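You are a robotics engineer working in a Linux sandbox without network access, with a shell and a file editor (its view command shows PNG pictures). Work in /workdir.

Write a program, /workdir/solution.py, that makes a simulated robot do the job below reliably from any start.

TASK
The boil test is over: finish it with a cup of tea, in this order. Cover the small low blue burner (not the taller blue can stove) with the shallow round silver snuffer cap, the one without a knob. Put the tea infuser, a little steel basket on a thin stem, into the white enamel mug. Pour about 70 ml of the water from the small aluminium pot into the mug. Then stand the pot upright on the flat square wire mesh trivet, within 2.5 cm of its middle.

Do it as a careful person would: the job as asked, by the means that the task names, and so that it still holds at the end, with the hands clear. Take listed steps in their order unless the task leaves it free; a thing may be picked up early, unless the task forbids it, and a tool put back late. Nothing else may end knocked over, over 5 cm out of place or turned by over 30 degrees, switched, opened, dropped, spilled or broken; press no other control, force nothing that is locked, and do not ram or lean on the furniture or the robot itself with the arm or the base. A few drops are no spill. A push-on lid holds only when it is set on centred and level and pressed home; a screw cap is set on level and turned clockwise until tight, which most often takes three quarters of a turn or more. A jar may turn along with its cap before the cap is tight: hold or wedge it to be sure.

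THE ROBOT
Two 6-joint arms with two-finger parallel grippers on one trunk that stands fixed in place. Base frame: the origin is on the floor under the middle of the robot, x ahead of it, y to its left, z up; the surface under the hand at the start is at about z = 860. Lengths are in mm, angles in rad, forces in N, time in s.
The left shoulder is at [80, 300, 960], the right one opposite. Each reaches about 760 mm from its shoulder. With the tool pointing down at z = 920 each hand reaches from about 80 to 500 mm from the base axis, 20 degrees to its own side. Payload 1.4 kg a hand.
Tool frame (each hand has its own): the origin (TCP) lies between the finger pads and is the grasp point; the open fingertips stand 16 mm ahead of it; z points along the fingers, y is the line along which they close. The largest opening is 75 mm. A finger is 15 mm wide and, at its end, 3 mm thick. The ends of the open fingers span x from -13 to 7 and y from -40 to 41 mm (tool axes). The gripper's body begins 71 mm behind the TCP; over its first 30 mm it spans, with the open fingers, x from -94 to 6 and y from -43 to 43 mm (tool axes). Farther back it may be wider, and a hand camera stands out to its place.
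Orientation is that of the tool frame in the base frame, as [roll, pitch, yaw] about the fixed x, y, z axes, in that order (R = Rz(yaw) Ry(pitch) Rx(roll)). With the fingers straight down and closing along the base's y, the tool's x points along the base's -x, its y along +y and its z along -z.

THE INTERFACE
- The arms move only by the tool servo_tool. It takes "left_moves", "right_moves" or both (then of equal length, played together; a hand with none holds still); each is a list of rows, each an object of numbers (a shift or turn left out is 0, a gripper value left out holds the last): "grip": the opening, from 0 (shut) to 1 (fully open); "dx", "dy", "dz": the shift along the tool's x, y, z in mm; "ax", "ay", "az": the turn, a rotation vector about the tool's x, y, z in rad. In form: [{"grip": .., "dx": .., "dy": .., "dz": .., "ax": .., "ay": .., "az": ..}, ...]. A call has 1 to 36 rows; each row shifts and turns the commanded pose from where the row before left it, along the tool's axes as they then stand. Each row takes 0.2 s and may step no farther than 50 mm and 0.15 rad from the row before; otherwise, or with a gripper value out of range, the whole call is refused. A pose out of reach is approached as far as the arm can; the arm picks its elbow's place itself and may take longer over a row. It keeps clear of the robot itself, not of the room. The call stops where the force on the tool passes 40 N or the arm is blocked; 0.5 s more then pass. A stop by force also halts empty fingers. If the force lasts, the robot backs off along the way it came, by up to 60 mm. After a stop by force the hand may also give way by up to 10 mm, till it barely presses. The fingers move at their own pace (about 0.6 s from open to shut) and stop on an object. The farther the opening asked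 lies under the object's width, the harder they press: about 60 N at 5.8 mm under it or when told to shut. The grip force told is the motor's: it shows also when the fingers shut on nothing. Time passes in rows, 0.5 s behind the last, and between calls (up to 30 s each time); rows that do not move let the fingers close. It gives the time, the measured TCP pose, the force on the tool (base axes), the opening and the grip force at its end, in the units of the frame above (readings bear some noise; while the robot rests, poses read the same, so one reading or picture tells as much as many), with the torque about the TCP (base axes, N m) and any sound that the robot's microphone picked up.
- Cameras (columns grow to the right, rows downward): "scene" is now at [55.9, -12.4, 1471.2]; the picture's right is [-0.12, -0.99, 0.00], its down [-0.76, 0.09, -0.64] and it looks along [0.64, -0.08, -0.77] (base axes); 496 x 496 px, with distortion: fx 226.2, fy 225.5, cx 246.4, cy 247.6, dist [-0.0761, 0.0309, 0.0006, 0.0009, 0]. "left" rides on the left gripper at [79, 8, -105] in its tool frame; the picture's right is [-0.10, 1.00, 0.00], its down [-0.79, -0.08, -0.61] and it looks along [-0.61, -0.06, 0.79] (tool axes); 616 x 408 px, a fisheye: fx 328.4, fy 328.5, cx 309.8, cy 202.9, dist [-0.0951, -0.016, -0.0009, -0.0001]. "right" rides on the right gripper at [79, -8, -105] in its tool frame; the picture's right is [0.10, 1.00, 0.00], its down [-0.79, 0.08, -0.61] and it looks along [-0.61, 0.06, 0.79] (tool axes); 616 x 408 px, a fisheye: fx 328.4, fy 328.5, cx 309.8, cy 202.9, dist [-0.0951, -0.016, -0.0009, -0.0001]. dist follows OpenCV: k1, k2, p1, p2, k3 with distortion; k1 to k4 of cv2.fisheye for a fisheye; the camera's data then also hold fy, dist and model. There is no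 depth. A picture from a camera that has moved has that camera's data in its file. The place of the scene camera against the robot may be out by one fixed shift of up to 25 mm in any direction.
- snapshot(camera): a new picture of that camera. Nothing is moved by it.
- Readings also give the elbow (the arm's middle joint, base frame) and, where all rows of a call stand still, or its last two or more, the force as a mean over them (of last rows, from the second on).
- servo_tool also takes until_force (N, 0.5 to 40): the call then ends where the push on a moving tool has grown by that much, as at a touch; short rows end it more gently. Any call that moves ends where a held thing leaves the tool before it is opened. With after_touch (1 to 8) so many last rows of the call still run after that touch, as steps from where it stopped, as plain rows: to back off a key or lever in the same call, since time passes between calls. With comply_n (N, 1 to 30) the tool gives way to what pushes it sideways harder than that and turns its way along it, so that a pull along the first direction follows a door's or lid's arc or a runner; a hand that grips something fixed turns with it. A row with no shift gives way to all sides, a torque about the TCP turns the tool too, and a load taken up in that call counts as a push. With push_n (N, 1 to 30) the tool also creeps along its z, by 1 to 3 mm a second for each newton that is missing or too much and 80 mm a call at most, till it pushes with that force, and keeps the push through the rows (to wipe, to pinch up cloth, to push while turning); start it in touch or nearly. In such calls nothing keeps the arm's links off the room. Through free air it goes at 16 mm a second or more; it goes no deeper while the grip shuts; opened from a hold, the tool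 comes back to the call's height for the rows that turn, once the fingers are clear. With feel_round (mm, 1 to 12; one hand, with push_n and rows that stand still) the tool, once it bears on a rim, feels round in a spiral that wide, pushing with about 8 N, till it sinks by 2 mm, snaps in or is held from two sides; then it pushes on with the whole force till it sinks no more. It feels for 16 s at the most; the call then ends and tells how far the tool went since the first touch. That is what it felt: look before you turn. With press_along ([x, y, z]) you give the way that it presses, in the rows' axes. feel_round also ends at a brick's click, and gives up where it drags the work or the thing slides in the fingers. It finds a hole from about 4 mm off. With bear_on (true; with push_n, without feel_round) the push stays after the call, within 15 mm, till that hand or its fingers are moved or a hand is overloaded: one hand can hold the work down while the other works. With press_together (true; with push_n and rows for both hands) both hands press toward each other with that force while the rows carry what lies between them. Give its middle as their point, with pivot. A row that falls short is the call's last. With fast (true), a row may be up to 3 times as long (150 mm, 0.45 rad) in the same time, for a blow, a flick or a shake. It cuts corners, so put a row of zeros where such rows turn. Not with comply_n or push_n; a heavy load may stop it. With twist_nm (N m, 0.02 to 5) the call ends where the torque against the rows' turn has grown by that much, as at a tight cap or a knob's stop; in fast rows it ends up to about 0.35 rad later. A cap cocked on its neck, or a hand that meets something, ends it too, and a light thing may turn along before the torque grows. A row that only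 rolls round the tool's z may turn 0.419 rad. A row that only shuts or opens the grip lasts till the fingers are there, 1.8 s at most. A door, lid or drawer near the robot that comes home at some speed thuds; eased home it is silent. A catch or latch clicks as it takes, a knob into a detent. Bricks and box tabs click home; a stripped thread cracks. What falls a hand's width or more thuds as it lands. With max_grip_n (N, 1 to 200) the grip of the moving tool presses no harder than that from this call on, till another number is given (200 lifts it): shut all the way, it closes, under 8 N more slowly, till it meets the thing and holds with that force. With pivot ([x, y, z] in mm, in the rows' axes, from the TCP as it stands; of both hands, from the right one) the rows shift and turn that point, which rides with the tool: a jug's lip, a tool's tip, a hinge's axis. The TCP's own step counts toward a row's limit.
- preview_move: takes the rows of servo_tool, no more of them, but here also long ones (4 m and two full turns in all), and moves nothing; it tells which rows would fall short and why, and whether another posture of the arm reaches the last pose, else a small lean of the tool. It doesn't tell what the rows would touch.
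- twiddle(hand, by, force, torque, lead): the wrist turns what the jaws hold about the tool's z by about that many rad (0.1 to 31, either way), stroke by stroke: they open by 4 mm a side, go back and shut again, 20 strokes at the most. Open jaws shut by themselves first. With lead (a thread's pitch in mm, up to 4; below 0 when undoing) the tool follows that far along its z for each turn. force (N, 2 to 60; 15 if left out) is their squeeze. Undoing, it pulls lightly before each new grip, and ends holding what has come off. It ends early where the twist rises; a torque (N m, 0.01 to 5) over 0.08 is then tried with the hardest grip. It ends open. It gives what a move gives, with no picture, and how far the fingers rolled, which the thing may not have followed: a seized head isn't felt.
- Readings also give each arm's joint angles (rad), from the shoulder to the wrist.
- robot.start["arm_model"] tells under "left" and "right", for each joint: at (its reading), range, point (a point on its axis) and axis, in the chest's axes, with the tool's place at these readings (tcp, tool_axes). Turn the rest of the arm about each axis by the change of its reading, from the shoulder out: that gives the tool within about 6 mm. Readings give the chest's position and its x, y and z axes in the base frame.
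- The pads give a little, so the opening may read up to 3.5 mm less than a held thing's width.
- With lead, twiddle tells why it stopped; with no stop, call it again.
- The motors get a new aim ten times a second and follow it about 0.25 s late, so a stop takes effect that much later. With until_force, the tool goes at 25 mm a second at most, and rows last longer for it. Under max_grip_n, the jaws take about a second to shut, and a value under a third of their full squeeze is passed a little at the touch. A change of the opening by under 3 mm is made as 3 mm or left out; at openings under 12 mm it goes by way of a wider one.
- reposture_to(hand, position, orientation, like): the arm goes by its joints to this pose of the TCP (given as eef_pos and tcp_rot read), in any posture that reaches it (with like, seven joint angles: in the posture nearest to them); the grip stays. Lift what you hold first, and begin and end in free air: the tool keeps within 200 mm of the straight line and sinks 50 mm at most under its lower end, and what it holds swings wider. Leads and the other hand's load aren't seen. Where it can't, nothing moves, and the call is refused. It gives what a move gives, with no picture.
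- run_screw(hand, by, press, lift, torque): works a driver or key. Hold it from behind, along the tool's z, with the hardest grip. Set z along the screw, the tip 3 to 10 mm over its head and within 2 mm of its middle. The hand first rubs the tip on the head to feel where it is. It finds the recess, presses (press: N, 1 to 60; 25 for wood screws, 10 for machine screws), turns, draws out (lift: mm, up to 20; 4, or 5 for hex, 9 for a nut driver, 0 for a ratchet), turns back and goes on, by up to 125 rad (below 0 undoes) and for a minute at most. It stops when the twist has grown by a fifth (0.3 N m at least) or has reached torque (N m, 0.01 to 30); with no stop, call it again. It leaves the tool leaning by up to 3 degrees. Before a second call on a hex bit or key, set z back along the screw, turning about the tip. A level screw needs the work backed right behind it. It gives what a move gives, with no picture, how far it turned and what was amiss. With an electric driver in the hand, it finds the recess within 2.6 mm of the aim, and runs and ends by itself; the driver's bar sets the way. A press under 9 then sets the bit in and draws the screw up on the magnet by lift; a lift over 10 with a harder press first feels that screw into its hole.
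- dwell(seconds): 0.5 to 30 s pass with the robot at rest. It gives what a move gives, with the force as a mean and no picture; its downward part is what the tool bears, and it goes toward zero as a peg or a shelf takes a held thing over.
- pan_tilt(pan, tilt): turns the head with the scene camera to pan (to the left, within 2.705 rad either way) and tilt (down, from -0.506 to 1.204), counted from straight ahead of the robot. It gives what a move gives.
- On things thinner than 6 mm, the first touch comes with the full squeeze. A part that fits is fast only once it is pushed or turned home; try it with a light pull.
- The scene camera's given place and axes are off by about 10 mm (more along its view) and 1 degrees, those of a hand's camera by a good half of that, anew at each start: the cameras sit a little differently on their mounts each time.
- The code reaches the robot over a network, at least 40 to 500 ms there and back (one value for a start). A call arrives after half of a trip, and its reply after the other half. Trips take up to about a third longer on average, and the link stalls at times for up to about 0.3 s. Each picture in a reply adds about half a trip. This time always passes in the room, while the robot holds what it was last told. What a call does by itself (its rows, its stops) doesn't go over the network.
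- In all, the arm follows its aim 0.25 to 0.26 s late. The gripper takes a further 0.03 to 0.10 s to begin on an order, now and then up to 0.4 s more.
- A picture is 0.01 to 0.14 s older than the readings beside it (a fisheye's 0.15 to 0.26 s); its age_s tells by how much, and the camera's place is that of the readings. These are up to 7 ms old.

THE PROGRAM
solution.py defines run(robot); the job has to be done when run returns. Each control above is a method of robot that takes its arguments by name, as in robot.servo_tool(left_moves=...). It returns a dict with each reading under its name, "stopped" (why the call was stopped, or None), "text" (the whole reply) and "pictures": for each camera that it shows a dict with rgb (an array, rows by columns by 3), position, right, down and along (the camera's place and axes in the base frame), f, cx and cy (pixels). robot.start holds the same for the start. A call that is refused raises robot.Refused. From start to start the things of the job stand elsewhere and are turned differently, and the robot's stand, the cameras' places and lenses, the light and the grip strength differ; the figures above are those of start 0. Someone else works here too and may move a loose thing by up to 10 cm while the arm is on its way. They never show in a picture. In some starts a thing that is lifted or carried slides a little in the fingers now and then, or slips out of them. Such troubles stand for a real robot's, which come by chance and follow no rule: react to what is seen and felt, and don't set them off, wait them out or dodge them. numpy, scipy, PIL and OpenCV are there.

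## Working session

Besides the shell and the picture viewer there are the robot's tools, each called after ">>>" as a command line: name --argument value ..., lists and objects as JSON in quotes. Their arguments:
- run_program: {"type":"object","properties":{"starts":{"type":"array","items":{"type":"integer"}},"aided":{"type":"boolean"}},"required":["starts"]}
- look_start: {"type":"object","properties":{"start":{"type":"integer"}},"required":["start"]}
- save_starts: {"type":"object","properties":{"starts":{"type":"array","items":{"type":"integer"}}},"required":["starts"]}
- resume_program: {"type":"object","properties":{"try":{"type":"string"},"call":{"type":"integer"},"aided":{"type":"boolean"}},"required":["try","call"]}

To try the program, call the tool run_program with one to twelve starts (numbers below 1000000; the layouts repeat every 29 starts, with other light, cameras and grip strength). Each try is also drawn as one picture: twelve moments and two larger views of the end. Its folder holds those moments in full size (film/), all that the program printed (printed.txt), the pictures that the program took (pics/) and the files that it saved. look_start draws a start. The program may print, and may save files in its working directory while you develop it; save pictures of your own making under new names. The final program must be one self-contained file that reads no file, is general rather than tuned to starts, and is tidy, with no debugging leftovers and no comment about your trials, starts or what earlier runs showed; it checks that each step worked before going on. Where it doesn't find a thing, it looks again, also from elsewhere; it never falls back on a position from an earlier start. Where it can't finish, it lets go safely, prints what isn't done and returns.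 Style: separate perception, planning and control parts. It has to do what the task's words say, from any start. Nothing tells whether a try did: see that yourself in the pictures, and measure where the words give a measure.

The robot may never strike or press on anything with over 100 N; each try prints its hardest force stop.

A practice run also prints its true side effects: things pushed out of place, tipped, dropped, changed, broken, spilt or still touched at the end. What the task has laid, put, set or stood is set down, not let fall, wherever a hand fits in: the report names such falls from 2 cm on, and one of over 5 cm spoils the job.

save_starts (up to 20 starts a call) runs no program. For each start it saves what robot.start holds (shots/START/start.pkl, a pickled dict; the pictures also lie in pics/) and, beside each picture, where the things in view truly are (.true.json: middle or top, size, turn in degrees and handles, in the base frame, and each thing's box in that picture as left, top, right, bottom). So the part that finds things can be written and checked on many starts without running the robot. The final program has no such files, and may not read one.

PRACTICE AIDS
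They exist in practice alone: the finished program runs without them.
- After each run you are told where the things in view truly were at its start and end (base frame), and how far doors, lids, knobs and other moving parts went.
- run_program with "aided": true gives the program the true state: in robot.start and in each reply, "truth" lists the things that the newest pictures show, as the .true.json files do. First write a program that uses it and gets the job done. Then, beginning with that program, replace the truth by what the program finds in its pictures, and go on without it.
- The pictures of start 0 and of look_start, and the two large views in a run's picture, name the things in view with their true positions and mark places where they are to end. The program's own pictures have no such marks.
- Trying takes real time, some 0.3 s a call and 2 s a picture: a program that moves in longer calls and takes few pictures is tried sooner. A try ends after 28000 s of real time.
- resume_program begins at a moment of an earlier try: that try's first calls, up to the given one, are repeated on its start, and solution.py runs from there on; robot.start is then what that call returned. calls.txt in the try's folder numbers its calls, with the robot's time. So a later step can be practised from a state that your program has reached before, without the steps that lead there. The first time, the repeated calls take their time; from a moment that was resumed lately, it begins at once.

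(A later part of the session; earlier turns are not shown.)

View /workdir/view/a.png

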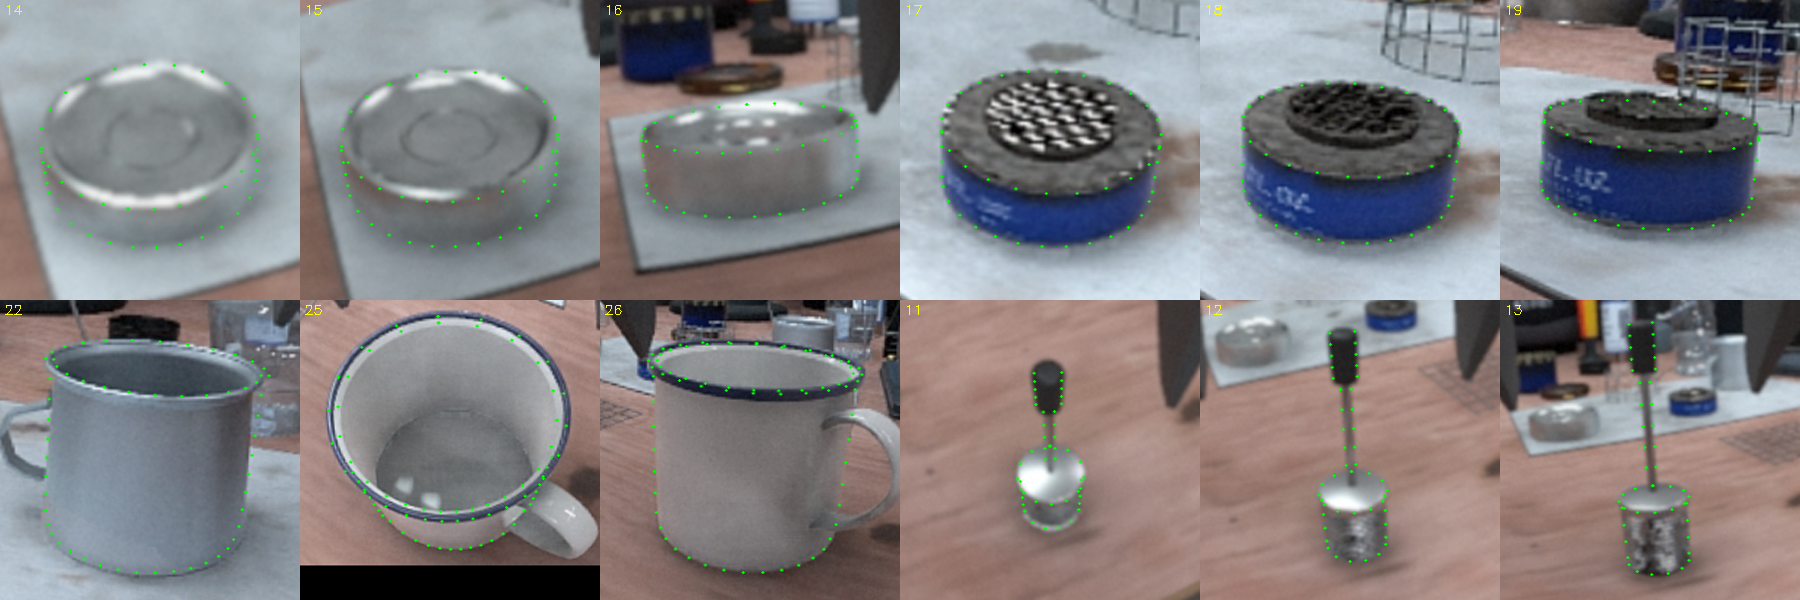

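```bash
cd /workdir/dev; ls -la . src; cat src/1_base.py src/2_view.py
```

```text
.:
total 64
drwxr-xr-x 4 agent agent  4096 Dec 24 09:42 .
drwxr-xr-x 8 agent agent  4096 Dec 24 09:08 ..
-rw-r--r-- 1 agent agent  2115 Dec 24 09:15 cam.py
-rw-r--r-- 1 agent agent  1363 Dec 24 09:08 exp_base.py
-rw-r--r-- 1 agent agent  1525 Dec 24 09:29 exp_setup.py
-rw-r--r-- 1 agent agent  2406 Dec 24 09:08 kin.py
-rw-r--r-- 1 agent agent  1973 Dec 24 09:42 lib.py
-rw-r--r-- 1 agent agent   840 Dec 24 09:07 list.py
drwxr-xr-x 2 agent agent  4096 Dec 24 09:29 old
drwxr-xr-x 2 agent agent  4096 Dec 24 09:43 src
-rw-r--r-- 1 agent agent   346 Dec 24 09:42 t1.py
-rw-r--r-- 1 agent agent  1069 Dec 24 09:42 t2.py
-rw-r--r-- 1 agent agent 13652 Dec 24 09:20 view.py

src:
total 56
drwxr-xr-x 2 agent agent  4096 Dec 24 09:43 .
drwxr-xr-x 4 agent agent  4096 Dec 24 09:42 ..
-rw-r--r-- 1 agent agent  2287 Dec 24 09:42 1_base.py
-rw-r--r-- 1 agent agent 15154 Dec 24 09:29 2_view.py
-rw-r--r-- 1 agent agent  7597 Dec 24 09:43 3_things.py
-rw-r--r-- 1 agent agent  5095 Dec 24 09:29 4_kin.py
-rw-r--r-- 1 agent agent  4205 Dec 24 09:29 6_arm.py
-rw-r--r-- 1 agent agent  2182 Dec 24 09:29 devtools.py
"""Snuff the burner, put the infuser in the mug, pour 70 ml and stand the pot on the trivet.

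Lengths are in mm, angles in rad and volumes in ml; places are in the base frame unless said otherwise.
"""
from dataclasses import dataclass, replace
from functools import cached_property, lru_cache

import cv2
import numpy as np
from scipy.linalg import block_diag
from scipy.optimize import brentq, least_squares
from scipy.spatial.transform import Rotation

BENCH_Z = 860.0
SHEET_Z = BENCH_Z + 1.5
OPENING = 75.0
UP = np.array([0.0, 0.0, 1.0])
DEG = np.pi / 180


class Trouble(Exception):
    """A step can't be done."""


# ======================================================================================
# Geometry
# ======================================================================================

def unit(v):
    return v / np.linalg.norm(v, axis=-1, keepdims=True)


def turn(vector):
    return Rotation.from_rotvec(vector).as_matrix()


def turn_vector(matrix):
    return Rotation.from_matrix(matrix).as_rotvec()


def heading(angle):
    return np.stack([np.cos(angle), np.sin(angle), np.zeros(np.shape(angle))], -1)


def bearing(v):
    return np.arctan2(v[..., 1], v[..., 0])


def wrap(angle):
    return (angle + np.pi) % (2 * np.pi) - np.pi


def apart(a, b):
    """Distance as seen from above."""
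    return np.linalg.norm((a - b)[..., :2], axis=-1)


def lattice(*axes):
    return np.stack(np.meshgrid(*axes, indexing="ij"), -1).reshape(-1, len(axes))


def level_grid(xs, ys, z):
    return lattice(xs, ys, [z]).reshape(len(xs), len(ys), 3)


@dataclass(frozen=True)
class Pose:
    pos: np.ndarray
    R: np.ndarray

    def __matmul__(self, other):
        return Pose(self.pos + self.R @ other.pos, self.R @ other.R)

    def __sub__(self, other):
        """The shift and turn, in base axes, that lead from the other pose to this one."""
        return np.r_[self.pos - other.pos, turn_vector(self.R @ other.R.T)]

    def __add__(self, step):
        return Pose(self.pos + step[:3], turn(step[3:]) @ self.R)

    def shifted(self, shift):
        return Pose(self.pos + shift, self.R)

    def inverse(self):
        return Pose(-self.R.T @ self.pos, self.R.T)

    def apply(self, points):
        return np.asarray(points) @ self.R.T + self.pos


# ======================================================================================
# Perception: cameras and their true poses
# ======================================================================================

def blur(image, sigma):
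    return cv2.GaussianBlur(image, (0, 0), sigma)


def sample(image, pixels):
    """Interpolated values of an image at any array of pixel places; zero outside."""
    flat = np.clip(pixels, -9, 9999).reshape(-1, 2).astype(np.float32)
    rows = np.pad(flat, ((0, -len(flat) % 512), (0, 0))).reshape(-1, 512, 2)
    values = cv2.remap(image, rows, None, cv2.INTER_LINEAR).reshape((-1,) + image.shape[2:])
    return values[:len(flat)].reshape(pixels.shape[:-1] + image.shape[2:])


def flanks(line, reach):
    """The pixels to the left and to the right of each piece of a line of pixels."""
    middle = (line[..., 1:, :] + line[..., :-1, :]) / 2
    normal = reach * unit(np.diff(line, axis=-2) + 1e-9)[..., ::-1] * [-1, 1]
    return middle - normal, middle + normal


def across(image, line, reach):
    left, right = flanks(line, reach)
    return sample(image, right) - sample(image, left)


def climb(score, start, steps, rounds=5):
    """Coarse-to-fine search near a start for the parameters that score best."""
    best, steps = np.array(start, float), np.array(steps, float)
    moves = lattice(*[[0, -1, 1]] * len(steps))
    for _ in range(rounds):
        for _ in range(12):
            values = score(best + moves * steps)
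            best = best + moves[values.argmax()] * steps
            if values.argmax() == 0:
                break
        steps /= 2
    return best, values.max()


class View:
    """A picture with its lens, the pose read for its camera and the best known true pose."""

    def __init__(self, camera, picture):
        self.camera = camera
        self.rgb = picture["rgb"].astype(np.float32)
        self.focal = np.array([picture["f"], picture.get("fy", picture["f"])])
        self.centre = np.array([picture["cx"], picture["cy"]])
        self.dist = np.array(picture.get("dist", np.zeros(5)), float)
        self.fisheye = picture.get("model") == "fisheye"
        axes = np.column_stack([picture[k] for k in ("right", "down", "along")])
        self.pose = self.read = Pose(np.array(picture["position"], float), turn(turn_vector(axes)))
        self.error_basis = np.eye(6)
        self.clear = np.pad(np.ones(np.subtract(self.rgb.shape[:2], 4), np.float32), 2)
        if self.fisheye:
            rows, cols = np.indices(self.clear.shape)
            self.clear[np.hypot(cols - self.centre[0], rows - self.centre[1]) > 0.92 * self.focal[0]] = 0

    def project(self, points):
        x, y, z = np.moveaxis((points - self.pose.pos) @ self.pose.R, -1, 0)
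        k = self.dist
        if self.fisheye:
            r = np.hypot(x, y) + 1e-9
            t = np.minimum(np.arctan2(r, z), 1.4)
            gain = t * np.polyval([k[3], k[2], k[1], k[0], 1], t * t) / r
            a, b = x * gain, y * gain
        else:
            z = np.maximum(z, 1.0)
            x, y = x / z, y / z
            r2 = x * x + y * y
            gain = np.polyval([k[4], k[1], k[0], 1], r2)
            a = x * gain + 2 * k[2] * x * y + k[3] * (r2 + 2 * x * x)
            b = y * gain + k[2] * (r2 + 2 * y * y) + 2 * k[3] * x * y
        return np.stack([a, b], -1) * self.focal + self.centre

    def hide(self, *polygons):
        hidden = np.zeros(self.clear.shape, np.uint8)
        for polygon in polygons:
            cv2.fillPoly(hidden, [np.clip(polygon, -3000, 3000).astype(np.int32)], 1)
        self.clear[cv2.dilate(hidden, np.ones((7, 7), np.uint8)) > 0] = 0


FINGER_OUTLINE = np.array([
    [-54, 3, -38], [-38.5, 1.3, -22.5], [-22.5, 0.1, -6.5], [-10, -0.7, 6], [-3.5, -0.6, 12.5], [2, 0.9, 18],
    [5.7, 1.7, 14.7], [6.3, 3, 10.7], [6.3, 5.2, -1.5], [6.3, 8, -15], [6.3, 17, -37], [6.3, 23, -50],
    [6.3, 24, -75], [-80, 3, -75]])
PALM_OUTLINE = np.array([[6, -62, -70], [-70, -45, -50], [-70, 0, -45], [-70, 45, -50], [6, 62, -70],
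                         [6, 62, -130], [6, -62, -130]])


def finger_outlines(gap):
    """The fingers' outlines as the hand's camera sees them, in tool axes."""
    return [(FINGER_OUTLINE + [0, gap / 2, 0]) * [1, side, 1] for side in (-1, 1)]


def find_mount(view, tool, gap):
    """How well the fingers' outline is found, and the camera's true pose in tool axes that it gives."""
    red = blur(view.rgb[..., 0], 1.0) + 10
    knots = np.arange(1, 10.01, 0.25)
    lines = [tool.apply(np.column_stack([np.interp(knots, range(len(outline)), c) for c in outline.T]))
             for outline in finger_outlines(gap)]
    lines = np.array([lines[0], lines[1][::-1]])

    def rise(shifts, image, reach):
        return across(image, view.project(lines + (shifts @ view.pose.R.T)[:, None, None]), reach)

    sideways = np.arange(-20, 21, 1.25)
    shifts = lattice(sideways, sideways, np.arange(-20, 21, 4))
    rough = np.tanh(rise(shifts, np.log(red), 3) / 0.3).mean((1, 2))
    shift, _ = climb(lambda s: rise(s, red, 1.2).mean((1, 2)), shifts[rough.argmax()], [0.6, 0.6, 2])
    return rough.max(), tool.inverse() @ view.pose.shifted(-view.pose.R @ shift)


class Overhead:
    """A view of the bench top redrawn as seen from straight above."""

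    CELL = 1.5
    GRID = level_grid(np.arange(280, 940, CELL), np.arange(-520, 520, CELL), BENCH_Z)

    def __init__(self, view):
        self.view, self.pose = view, view.pose
        pixels = view.project(self.GRID)
        rgb = sample(view.rgb, pixels) + 8
        distance = np.linalg.norm(self.GRID - view.pose.pos, axis=-1)
        steep = max(view.pose.pos[2] - BENCH_Z, 1) / distance
        self.grain = (distance / view.focal[0] / np.sqrt(steep) / self.CELL).astype(np.float32)
        usable = (sample(view.clear, pixels) > 0.99) & (steep > 0.22) & (self.grain < 4)
        self.usable = usable.astype(np.float32)
        self.light = np.log(rgb.mean(-1))
        smooth = blur(rgb, 1.5)
        redness = np.log(smooth[..., 0] / smooth[..., 1])
        wood = usable & (redness > 0.12) & (redness < 0.6)
        sheet = usable & (redness <= 0.12) & (self.light > (np.median(self.light[wood]) if wood.any() else 0) + 0.1)
        self.flat, self.sheet = (wood | sheet).astype(np.float32), sheet.astype(np.float32)

    def texture(self, sigma):
        def mean(s):
            return blur(self.light * self.usable, s) / (blur(self.usable, s) + 1e-6)
        return np.tanh((mean(sigma) - mean(6)) / 0.08) * self.usable

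    def outdated(self):
        return np.abs((self.view.pose - self.pose) * [1, 1, 1, 300, 300, 300]).max() > 0.7

    def shared_detail(self, other):
        return (self.usable * other.usable / (self.grain ** 2 + other.grain ** 2 + 3)).sum()


def patch_offset(patch, window):
    """Where a patch lies from the middle of a window, and how sharply that is known; None if it isn't there."""
    score = cv2.matchTemplate(window, patch, cv2.TM_CCOEFF_NORMED)
    _, best, _, (v, u) = cv2.minMaxLoc(score)
    if best < 0.6 or min(u, v) == 0 or max(u, v) == len(score) - 1:
        return None
    s = score[u - 1:u + 2, v - 1:v + 2].astype(float)
    cross = (s[0, 2] + s[2, 0] - s[0, 0] - s[2, 2]) / 4
    curve = np.array([[2 * best - s[0, 1] - s[2, 1], cross], [cross, 2 * best - s[1, 0] - s[1, 2]]])
    if np.linalg.det(curve) < 1e-5:
        return None
    step = np.linalg.solve(curve, [(s[2, 1] - s[0, 1]) / 2, (s[1, 2] - s[1, 0]) / 2])
    return np.array([u, v]) - len(score) // 2 + np.clip(step, -1, 1), np.linalg.cholesky(curve * 12 / (1.04 - best)).T


class Ties:
    """The rays along which two views see the same bits of the bench's texture."""

    PATCH = 14

    def __init__(self, top_a, top_b, search):
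        self.a, self.b = top_a.view, top_b.view
        n, edge = self.PATCH, self.PATCH + search
        both, flat, sheet = (cv2.blur(image, (2 * n + 1,) * 2)
                             for image in (top_a.usable * top_b.usable, top_a.flat, top_a.sheet))
        good = np.pad(((both > 0.97) & (flat > 0.8))[edge:-edge, edge:-edge], edge)
        places = np.argwhere(good[::n, ::n]) * n
        self.tried, self.count = len(places), 0
        if self.tried < 8:
            return
        coarser = np.median(top_b.grain[good]) ** 2 - np.median(top_a.grain[good]) ** 2
        image_a = top_a.texture(np.sqrt(0.6 + 0.6 * max(coarser, 0)))
        image_b = top_b.texture(np.sqrt(0.6 + 0.6 * max(-coarser, 0)))
        found = []
        for i, j in places:
            hit = patch_offset(image_a[i - n:i + n + 1, j - n:j + n + 1],
                               image_b[i - edge:i + edge + 1, j - edge:j + edge + 1])
            if hit:
                found.append((Overhead.GRID[i, j], [*hit[0], 0], hit[1], min(1, 1.5 * sheet[i, j])))
        if len(found) < 8:
            return
        here, offset, sharp, on_sheet = map(np.array, zip(*found))
        reach = here + offset * Overhead.CELL - top_b.pose.pos
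        onto_bench = np.eye(3)[:2] - reach[:, :2, None] / reach[:, 2, None, None] * UP
        self.gain = sharp @ onto_bench @ top_b.pose.R * np.linalg.norm(reach, axis=1)[:, None, None] / Overhead.CELL
        self.rays = unit(here - top_a.pose.pos) @ top_a.pose.R
        self.z = BENCH_Z + (SHEET_Z - BENCH_Z) * on_sheet
        self.count = len(found)

    def misfit(self):
        """The residuals, and their derivatives by the shift and turn of either camera."""
        a, b = self.a.pose, self.b.pose
        rays = self.rays @ a.R.T
        out = rays * ((self.z - a.pos[2]) / np.minimum(rays[:, 2], -0.02))[:, None]
        back = a.pos + out - b.pos
        length = np.linalg.norm(back, axis=1)[:, None, None]
        gain = self.gain @ b.R.T / length
        error = gain @ back[:, :, None]
        gain = gain - error * back[:, None] / length ** 2
        slide = gain @ (np.eye(3) - out[:, :, None] / out[:, 2, None, None] * UP)
        by_a = np.concatenate([slide, np.cross(out[:, None], slide)], 2)
        by_b = -np.concatenate([gain, np.cross(back[:, None], gain)], 2)
        return error[..., 0], by_a, by_b


class BenchMap:
    """Finds true camera poses from the bench's texture, and learns from them how the read poses err.

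    Each camera's error is linear in a few unknowns, whose spreads are given.
    """

    UNEXPLAINED = np.diag([0.9] * 3 + [0.22 * DEG] * 3) ** 2
    TIE_WORTH = 0.1

    def __init__(self, spreads):
        self.spreads = spreads
        self.belief = {camera: (np.zeros(len(s)), np.diag(s ** 2)) for camera, s in spreads.items()}
        self.tops, self.ties = [], []

    def error(self, camera, basis):
        return basis @ self.belief[camera][0]

    def adjust(self, views, expected, covariance, all_ties, softness):
        """Moves the views' cameras to where the ties and the expected poses agree best."""
        index = {view: slice(6 * i, 6 * i + 6) for i, view in enumerate(views)}
        prior = np.linalg.inv(covariance)
        for soft in softness:
            H, g = prior.copy(), prior @ np.concatenate([v.pose - e for v, e in zip(views, expected)])
            for ties in all_ties:
                error, by_a, by_b = ties.misfit()
                weight = self.TIE_WORTH ** 0.5 / (1 + (error ** 2).sum(1) / soft ** 2)
                parts = [(index[view], (J * weight[:, None, None]).reshape(-1, 6))
                         for view, J in ((ties.a, by_a), (ties.b, by_b)) if view in index]
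                for rows, J in parts:
                    g[rows] += J.T @ (error * weight[:, None]).ravel()
                    for cols, K in parts:
                        H[rows, cols] += J.T @ K
            for view, step in zip(views, -np.linalg.solve(H, g).reshape(-1, 6)):
                view.pose += step

    @staticmethod
    def consensus(all_ties, covariance):
        """The step of the camera that most ties vote for."""
        error, J, _ = (np.concatenate(part) for part in zip(*(ties.misfit() for ties in all_ties)))
        prior = np.linalg.inv(covariance)
        picks = np.random.default_rng(0).integers(len(error), size=(600, 3))
        A, b = J[picks].reshape(-1, 6, 6), error[picks].reshape(-1, 6, 1)
        At = A.transpose(0, 2, 1)
        steps = -np.linalg.solve(At @ A + 16 * prior, At @ b)[..., 0]
        left = error + np.einsum("nij,kj->kni", J, steps)
        votes = np.exp(-(left ** 2).sum(-1) / 72).sum(1) - 0.3 * (steps @ prior * steps).sum(1)
        return steps[votes.argmax()]

    def expect(self, view):
        """Sets the view's pose by what is known of its camera's error, and gives that pose's covariance."""
        view.pose = view.read + self.error(view.camera, view.error_basis)
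        return view.error_basis @ self.belief[view.camera][1] @ view.error_basis.T + self.UNEXPLAINED

    def locate(self, view):
        """Corrects the view's pose by the bench's texture and learns from it; tells whether that worked."""
        covariance = self.expect(view)
        expected = view.pose
        stages = [(34, 3, [10, 8, 6, 4, 3]), (9, 3, [10, 7, 5, 3, 3]), (3, 5, [2.5] * 5)]
        unsure = np.diag(covariance)[3:].max() > (0.8 * DEG) ** 2
        for search, partners, softness in stages[0 if unsure else 1:]:
            top = Overhead(view)
            tried = [Ties(top, other, search) for other in sorted(self.tops, key=top.shared_detail)[-partners:]]
            found = [ties for ties in tried if ties.count]
            if not found:
                break
            if search > 10:
                view.pose += self.consensus(found, covariance)
            self.adjust([view], [expected], 4 * covariance, found, softness)
        agreeing = sum((np.linalg.norm(ties.misfit()[0], axis=1) < 2.5).sum() for ties in found)
        off = view.pose - expected
        view.info = (agreeing, sum(t.tried for t in tried), (off / [1, 1, 1, DEG, DEG, DEG]).round(1), round(off @ np.linalg.solve(covariance, off)))  #DEV
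        if agreeing < max(60, 0.2 * sum(ties.tried for ties in tried)) or off @ np.linalg.solve(covariance, off) > 150:
            view.pose = expected
            return False
        self.add(view, found)
        return True

    def add(self, view, ties=()):
        self.ties += ties
        views = sorted([top.view for top in self.tops] + [view], key=lambda v: v.camera)
        groups = {v.camera: [w for w in views if w.camera == v.camera] for v in views}
        bases = {camera: np.vstack([v.error_basis for v in group]) for camera, group in groups.items()}
        blocks = {camera: (B * self.spreads[camera] ** 2) @ B.T + np.kron(np.eye(len(B) // 6), self.UNEXPLAINED)
                  for camera, B in bases.items()}
        self.adjust(views, [v.read for v in views], block_diag(*blocks.values()), self.ties, [4, 3, 2.5, 2.5])
        for camera, B in bases.items():
            prior = np.diag(self.spreads[camera] ** 2)
            gain = prior @ B.T @ np.linalg.inv(blocks[camera])
            self.belief[camera] = gain @ np.concatenate([v.pose - v.read for v in groups[camera]]), prior - gain @ B @ prior
        self.tops = [Overhead(top.view) if top.outdated() else top for top in self.tops] + [Overhead(view)]
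```

```bash
cd /workdir/dev; cat src/3_things.py src/4_kin.py
```

```text
# ======================================================================================
# Perception: the things of the job
# ======================================================================================

def ramp(value, zero, one):
    return np.clip((value - zero) / (one - zero), 0, 1)


class Cues:
    """Colour classes and edge directions of a view; the bench's wood is the reference for light and colour."""

    WOOD = np.array([1.26, 0.91, 0.83], np.float32)

    def __init__(self, view):
        smooth = blur(view.rgb, 1.5) + 4
        redness = np.log(smooth[..., 0] / smooth[..., 1])
        wood = (view.clear > 0) & (redness > 0.15) & (redness < 0.6) & (smooth[..., 0] > 70)
        reference = np.median(smooth[wood], axis=0) if wood.sum() > 300 else 125 * self.WOOD
        self.rgb = (view.rgb + 4) / reference * self.WOOD
        r, g, b = np.moveaxis(blur(self.rgb, 0.7) + 0.05, -1, 0)
        self.light = (r + g + b) / 3 - 0.05
        self.redness = np.log(r / g)
        grey = ramp(self.redness, 0.24, 0.12) * ramp(np.abs(np.log(b / g)), 0.35, 0.2)
        blue = ramp(np.log(b / np.maximum(r, g)), 0.15, 0.4)
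        self.classes = dict(
            blue=blue, grey=grey, dark=ramp(self.light, 0.8, 0.5), lit=ramp(self.light, 0.45, 0.75),
            metal=grey * ramp(self.light, 0.4, 0.7), white=grey * ramp(self.light, 0.85, 1.15),
            dull=ramp(self.light, 1.1, 0.8) * (1 - blue),
            line=ramp(np.log(blur(r, 3) / r), 0.02, 0.15) * ramp(np.log(b / g), -0.03, 0.06))
        self.fields = {}

    def edges(self, sigma):
        """The colour gradient's doubled angle as a vector, with its square as the third channel."""
        if sigma not in self.fields:
            gy, gx = np.gradient(np.log(blur(self.rgb, sigma) + 0.15), axis=(0, 1))
            gx, gy = (sigma * (2 * g - g.mean(-1, keepdims=True)) for g in (gx, gy))
            self.fields[sigma] = np.stack([(gx * gx - gy * gy).mean(-1), 2 * (gx * gy).mean(-1), (gx * gx + gy * gy).mean(-1)], -1)
        return self.fields[sigma]


@lru_cache(maxsize=12)
def cues(view):
    return Cues(view)


def arc(radius, height, first=-180, last=180, pieces=24):
    """Points (radius, angle, height) round a thing's axis; angle 0 faces the camera, 90 degrees is its outline."""
    return np.column_stack(np.broadcast_arrays(radius, np.linspace(first, last, pieces + 1) * DEG, height))


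def upright(radius, angle, low, high, pieces=4):
    return np.column_stack(np.broadcast_arrays(radius, angle * DEG, np.linspace(low, high, pieces + 1)))


def sides(radius, low, high, pieces=4):
    return [upright(radius, angle, low, high, pieces) for angle in (-90, 90)]


@dataclass(frozen=True, eq=False)
class Shape:
    """A round thing: its size, the edges that it shows and the colours that it has at some points."""

    name: str
    radius: float
    height: float
    floor: float
    lines: list
    colours: list

    @staticmethod
    def place(points, view, feet, axes):
        """The points for each supposed foot and axis of the thing."""
        axes = np.broadcast_to(axes, feet.shape)
        toward = view.pose.pos - feet
        toward -= axes * (toward * axes).sum(-1, keepdims=True)
        distance = np.linalg.norm(toward, axis=-1, keepdims=True) + 1e-6
        radius, angle, height = points.T
        angle = angle - np.sin(angle) * np.arcsin(np.minimum(radius / distance, 0.8))
        local = np.stack(np.broadcast_arrays(radius * np.cos(angle), radius * np.sin(angle), height), -1)
        frames = np.stack([toward / distance, np.cross(axes, toward / distance), axes], 1)
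        return feet[:, None] + local @ frames

    def colour_fit(self, view, feet, axes=UP):
        fit = 1.0
        for name, points in self.colours:
            pixels = view.project(self.place(points, view, feet, axes))
            seen = sample(view.clear, pixels)
            fit = fit * (0.1 + 0.9 * ((sample(cues(view).classes[name], pixels) * seen).sum(1) + 0.3) / (seen.sum(1) + 0.6))
        return fit ** 0.5

    def edge_fit(self, view, feet, axes=UP, sigma=1.0, sharp=False):
        """How well the view's edges run along the lines, and what share of the lines is in sight."""
        along, seen = [], []
        for line in self.lines:
            pixels = view.project(self.place(line, view, feet, axes))
            middle, (dx, dy) = (pixels[:, 1:] + pixels[:, :-1]) / 2, np.moveaxis(unit(np.diff(pixels, axis=1) + 1e-9), -1, 0)
            c, s, energy = np.moveaxis(sample(cues(view).edges(sigma), middle), -1, 0)
            along.append((c * (dy * dy - dx * dx) - 2 * s * dx * dy) / (energy + 0.012 ** 2) ** (0.75 if sharp else 1))
            seen.append(sample(view.clear, middle))
        along, seen = np.hstack(along), np.hstack(seen)
        return (along * seen).mean(1) / np.maximum(seen.mean(1), 0.75), seen.mean(1)

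    def outline(self, view, foot, axis=UP):
        rings = np.vstack([arc(self.radius, 0), arc(self.radius, self.height)])
        return cv2.convexHull(view.project(self.place(rings, view, foot[None], axis)[0]).astype(np.float32))[:, 0]


CAP = Shape("snuffer cap", 32.3, 19, SHEET_Z,
            [arc(32, 17.5), arc(32.3, 0.3, -85, 85, 12), *sides(32.3, 2, 16, 3)],
            [("metal", np.vstack([arc(r, 18, pieces=6)[1:] for r in (10, 24)]))])
BURNER = Shape("burner", 24.5, 22, SHEET_Z,
               [arc(24.5, 18, 95, 265, 12), arc(24.5, 17, -85, 85, 10), arc(24.2, 0.5, -85, 85, 12), *sides(24.5, 2, 16, 3)],
               [("blue", np.vstack([arc(24.5, z, -60, 60, 4) for z in (6, 11)])), ("dull", arc(19.5, 18.5, pieces=10)[1:]),
                ("lit", np.vstack([arc(34, 0, -90, 90, 4), arc(32, 22, 100, 260, 6)]))])
POT = Shape("pot", 34, 58.5, SHEET_Z,
            [arc(34, 57.5, 95, 265, 12), arc(31.5, 58, -90, 90, 12), arc(31.5, 1, -85, 85, 14), *sides(32.3, 5, 52, 7)],
            [("metal", np.vstack([arc(32, z, -50, 50, 3) for z in (12, 40)])), ("grey", arc(22, 58, pieces=8)[1:]),
             ("dull", arc(22, 58, pieces=8)[1:])])
MUG = Shape("mug", 43, 80, BENCH_Z,
            [arc(43, 78.5), arc(39.5, 78.5), arc(39.5, 1.5, -85, 85, 12), *sides(41, 8, 72, 6)],
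            [("white", arc(33, 78.5, 60, 300, 8)), ("line", arc(41.4, 78.5, pieces=16)[1:])])
INFUSER = Shape("infuser", 14.5, 105, BENCH_Z,
                [arc(14.5, 31, pieces=12), arc(13.5, 0.5, -80, 80, 5), *sides(13.5, 3, 28, 3), *sides(4.5, 85, 103, 4), *sides(2, 45, 80, 4)],
                [("dark", upright(0, 0, 88, 101, 3)), ("grey", upright(0, 0, 88, 101, 3)), ("metal", arc(9, 33, -130, 130, 6)),
                 ("lit", np.vstack(sides(11, 60, 100, 3)))])


def search(shape, views, feet, axes=UP):
    """The fit of each supposed foot, over all the views that show it."""
    axes = np.broadcast_to(axes, feet.shape)
    total, weight = np.zeros(len(feet)), np.zeros(len(feet))
    for view in views:
        sight = np.prod([sample(view.clear, view.project(feet + axes * h)) for h in (0.2 * shape.height, shape.height)], axis=0)
        colour = np.zeros(len(feet))
        if sight.any():
            colour[sight > 0] = shape.colour_fit(view, feet[sight > 0], axes[sight > 0])
        scale = view.focal[0] / np.linalg.norm(feet - view.pose.pos, axis=1)
        for sigma, low, high in ((0.8, 0, 0.7), (1.5, 0.7, 1.4), (2.5, 1.4, np.inf)):
            some = (colour > 0.35) & (scale > low) & (scale <= high)
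            if some.any():
                total[some] += colour[some] * shape.edge_fit(view, feet[some], axes[some], sigma)[0]
        weight += sight
    return total / np.maximum(weight, (len(views) + 1) / 2)


# ======================================================================================
# Planning: the arm
# ======================================================================================

TOOL_DOWN = np.diag([-1.0, 1.0, -1.0])


def tool_axes(yaw, lean, roll=0.0):
    """Fingers down, then leaned toward the heading yaw; without roll they close along a level line."""
    return turn(UP * yaw) @ turn([0, -lean, 0]) @ TOOL_DOWN @ turn(UP * roll)


class Kinematics:
    """One arm: a turret, three parallel joints and a two-joint wrist."""

    JOINTS = [0, 1, 3, 4, 5, 6]
    LINK_WEIGHTS = np.array([0, 14, 10, 4.5, 4, 7])
    # Joint offsets, sag per N m, backlash, turn of the camera's mount, shift of the arm's foot.
    ERROR_SPREADS = np.r_[DEG * np.array([2, 1.2, 2, 2, 2, 2, 0.15, 0.3, 0.6, 1] + [0.12] * 6 + [0.5] * 3), 1, 1, 2]

    def __init__(self, model, chest):
        self.at, self.range, self.axis = (np.array(model[k])[self.JOINTS] for k in ("at", "range", "axis"))
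        self.point = p = np.array(model["point"])[self.JOINTS] + chest
        self.tool = Pose(np.array(model["tcp"]) + chest, turn(turn_vector(np.transpose(model["tool_axes"]))))
        wrist = p[4] + self.axis[4] * np.dot(p[5] - p[4], self.axis[4])
        self.wrist = self.tool.inverse().apply(wrist)
        self.base = np.array([p[0][0], p[0][1], p[1][2]])
        self.offset, self.upper, self.fore, self.link = np.linalg.norm(np.diff([self.base, *p[1:4], wrist], axis=0), axis=1)
        self.kink = self.at[2] - np.arccos(unit(p[2] - p[1]) @ unit(p[3] - p[2]))
        self.sign = np.sign(self.axis[0][2])

    def chain(self, q):
        """The joints' points and axes, and the tool's pose."""
        points, axes = np.vstack([self.point, self.tool.pos]), np.vstack([self.axis, self.tool.R.T])
        for i in range(6):
            T = turn(axes[i] * (q[i] - self.at[i]))
            points[i + 1:] = (points[i + 1:] - points[i]) @ T.T + points[i]
            axes[i + 1:] = axes[i + 1:] @ T.T
        return points[:6], axes[:6], Pose(points[6], axes[6:].T)

    def forward(self, q):
        return self.chain(q)[2]

    def inverse(self, tool):
        """The joint angles for a pose, and how much reach is then left."""
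        w = tool.apply(self.wrist) - self.base
        yaw = bearing(w)
        M = turn(-yaw * UP) @ tool.R @ TOOL_DOWN
        pitch, side, roll = np.arctan2(M[0, 2], M[2, 2]), -np.arcsin(M[1, 2]), np.arctan2(M[1, 0], M[1, 1])
        out = np.hypot(w[0], w[1]) - self.offset + self.link * np.sin(pitch)
        up = w[2] + self.link * np.cos(pitch)
        span = np.hypot(out, up)
        bend = np.arccos(np.clip((span ** 2 - self.upper ** 2 - self.fore ** 2) / (2 * self.upper * self.fore), -1, 1))
        shoulder = np.arctan2(out, up) - np.arctan2(self.fore * np.sin(bend), self.upper + self.fore * np.cos(bend))
        elbow, s = bend + self.kink, self.sign
        q = np.array([s * yaw, shoulder, elbow, np.pi + pitch - shoulder - elbow, np.pi / 2 - s * side, -s * roll])
        return q, self.upper + self.fore - span

    def error_basis(self, q, slack, point):
        """How each unknown of the arm's error shifts and turns a point of the hand."""
        points, axes, tool = self.chain(q)
        middles = (points + np.vstack([points[1:], tool.pos])) / 2
        moments = [np.cross(middles[i:] - points[i], -UP).T @ self.LINK_WEIGHTS[i:] @ axes[i] / 1000 for i in range(6)]
        joints = np.vstack([np.cross(axes, point - points).T, axes.T])
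        mount = np.vstack([np.cross(tool.R.T, point - tool.pos).T, tool.R])
        return np.hstack([joints, (joints * moments)[:, 1:5], joints * slack, mount, np.eye(6)[:, :3]])


class ArmModel:
    """An arm's kinematics together with what the bench map knows of its errors."""

    SPARE_REACH = 5.0

    def __init__(self, side, kinematics, bench):
        self.side, self.kin, self.bench = side, kinematics, bench
        self.mount = None

    def error(self, q, point, slack=0.0):
        return self.bench.error(self.side, self.kin.error_basis(q, slack, point))

    def as_read(self, tool, slack=0.0):
        """What the arm reads when its tool truly has this pose."""
        read = tool
        for _ in range(2):
            read = tool + -self.error(self.kin.inverse(read)[0], read.pos, slack)
        return read

    def reaches(self, tool):
        if self.kin.inverse(tool)[1] < -25:
            return False
        q, spare = self.kin.inverse(self.as_read(tool))
        low, high = self.kin.range.T
        return spare > self.SPARE_REACH and bool(np.all((q > low + 0.04) & (q < high - 0.04)))

    def outward(self, place):
        return bearing(place - self.kin.base)

    def easy_pose(self, place, lean=0.0, swing=0.0, roll=0.0):
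        """A pose at this place that leans no more than asked for, or than it must."""
        for needed in np.arange(lean, 80 * DEG, 2 * DEG):
            tool = Pose(np.asarray(place, float), tool_axes(self.outward(place) + swing, needed, roll))
            if self.reaches(tool):
                return tool
        return None
```

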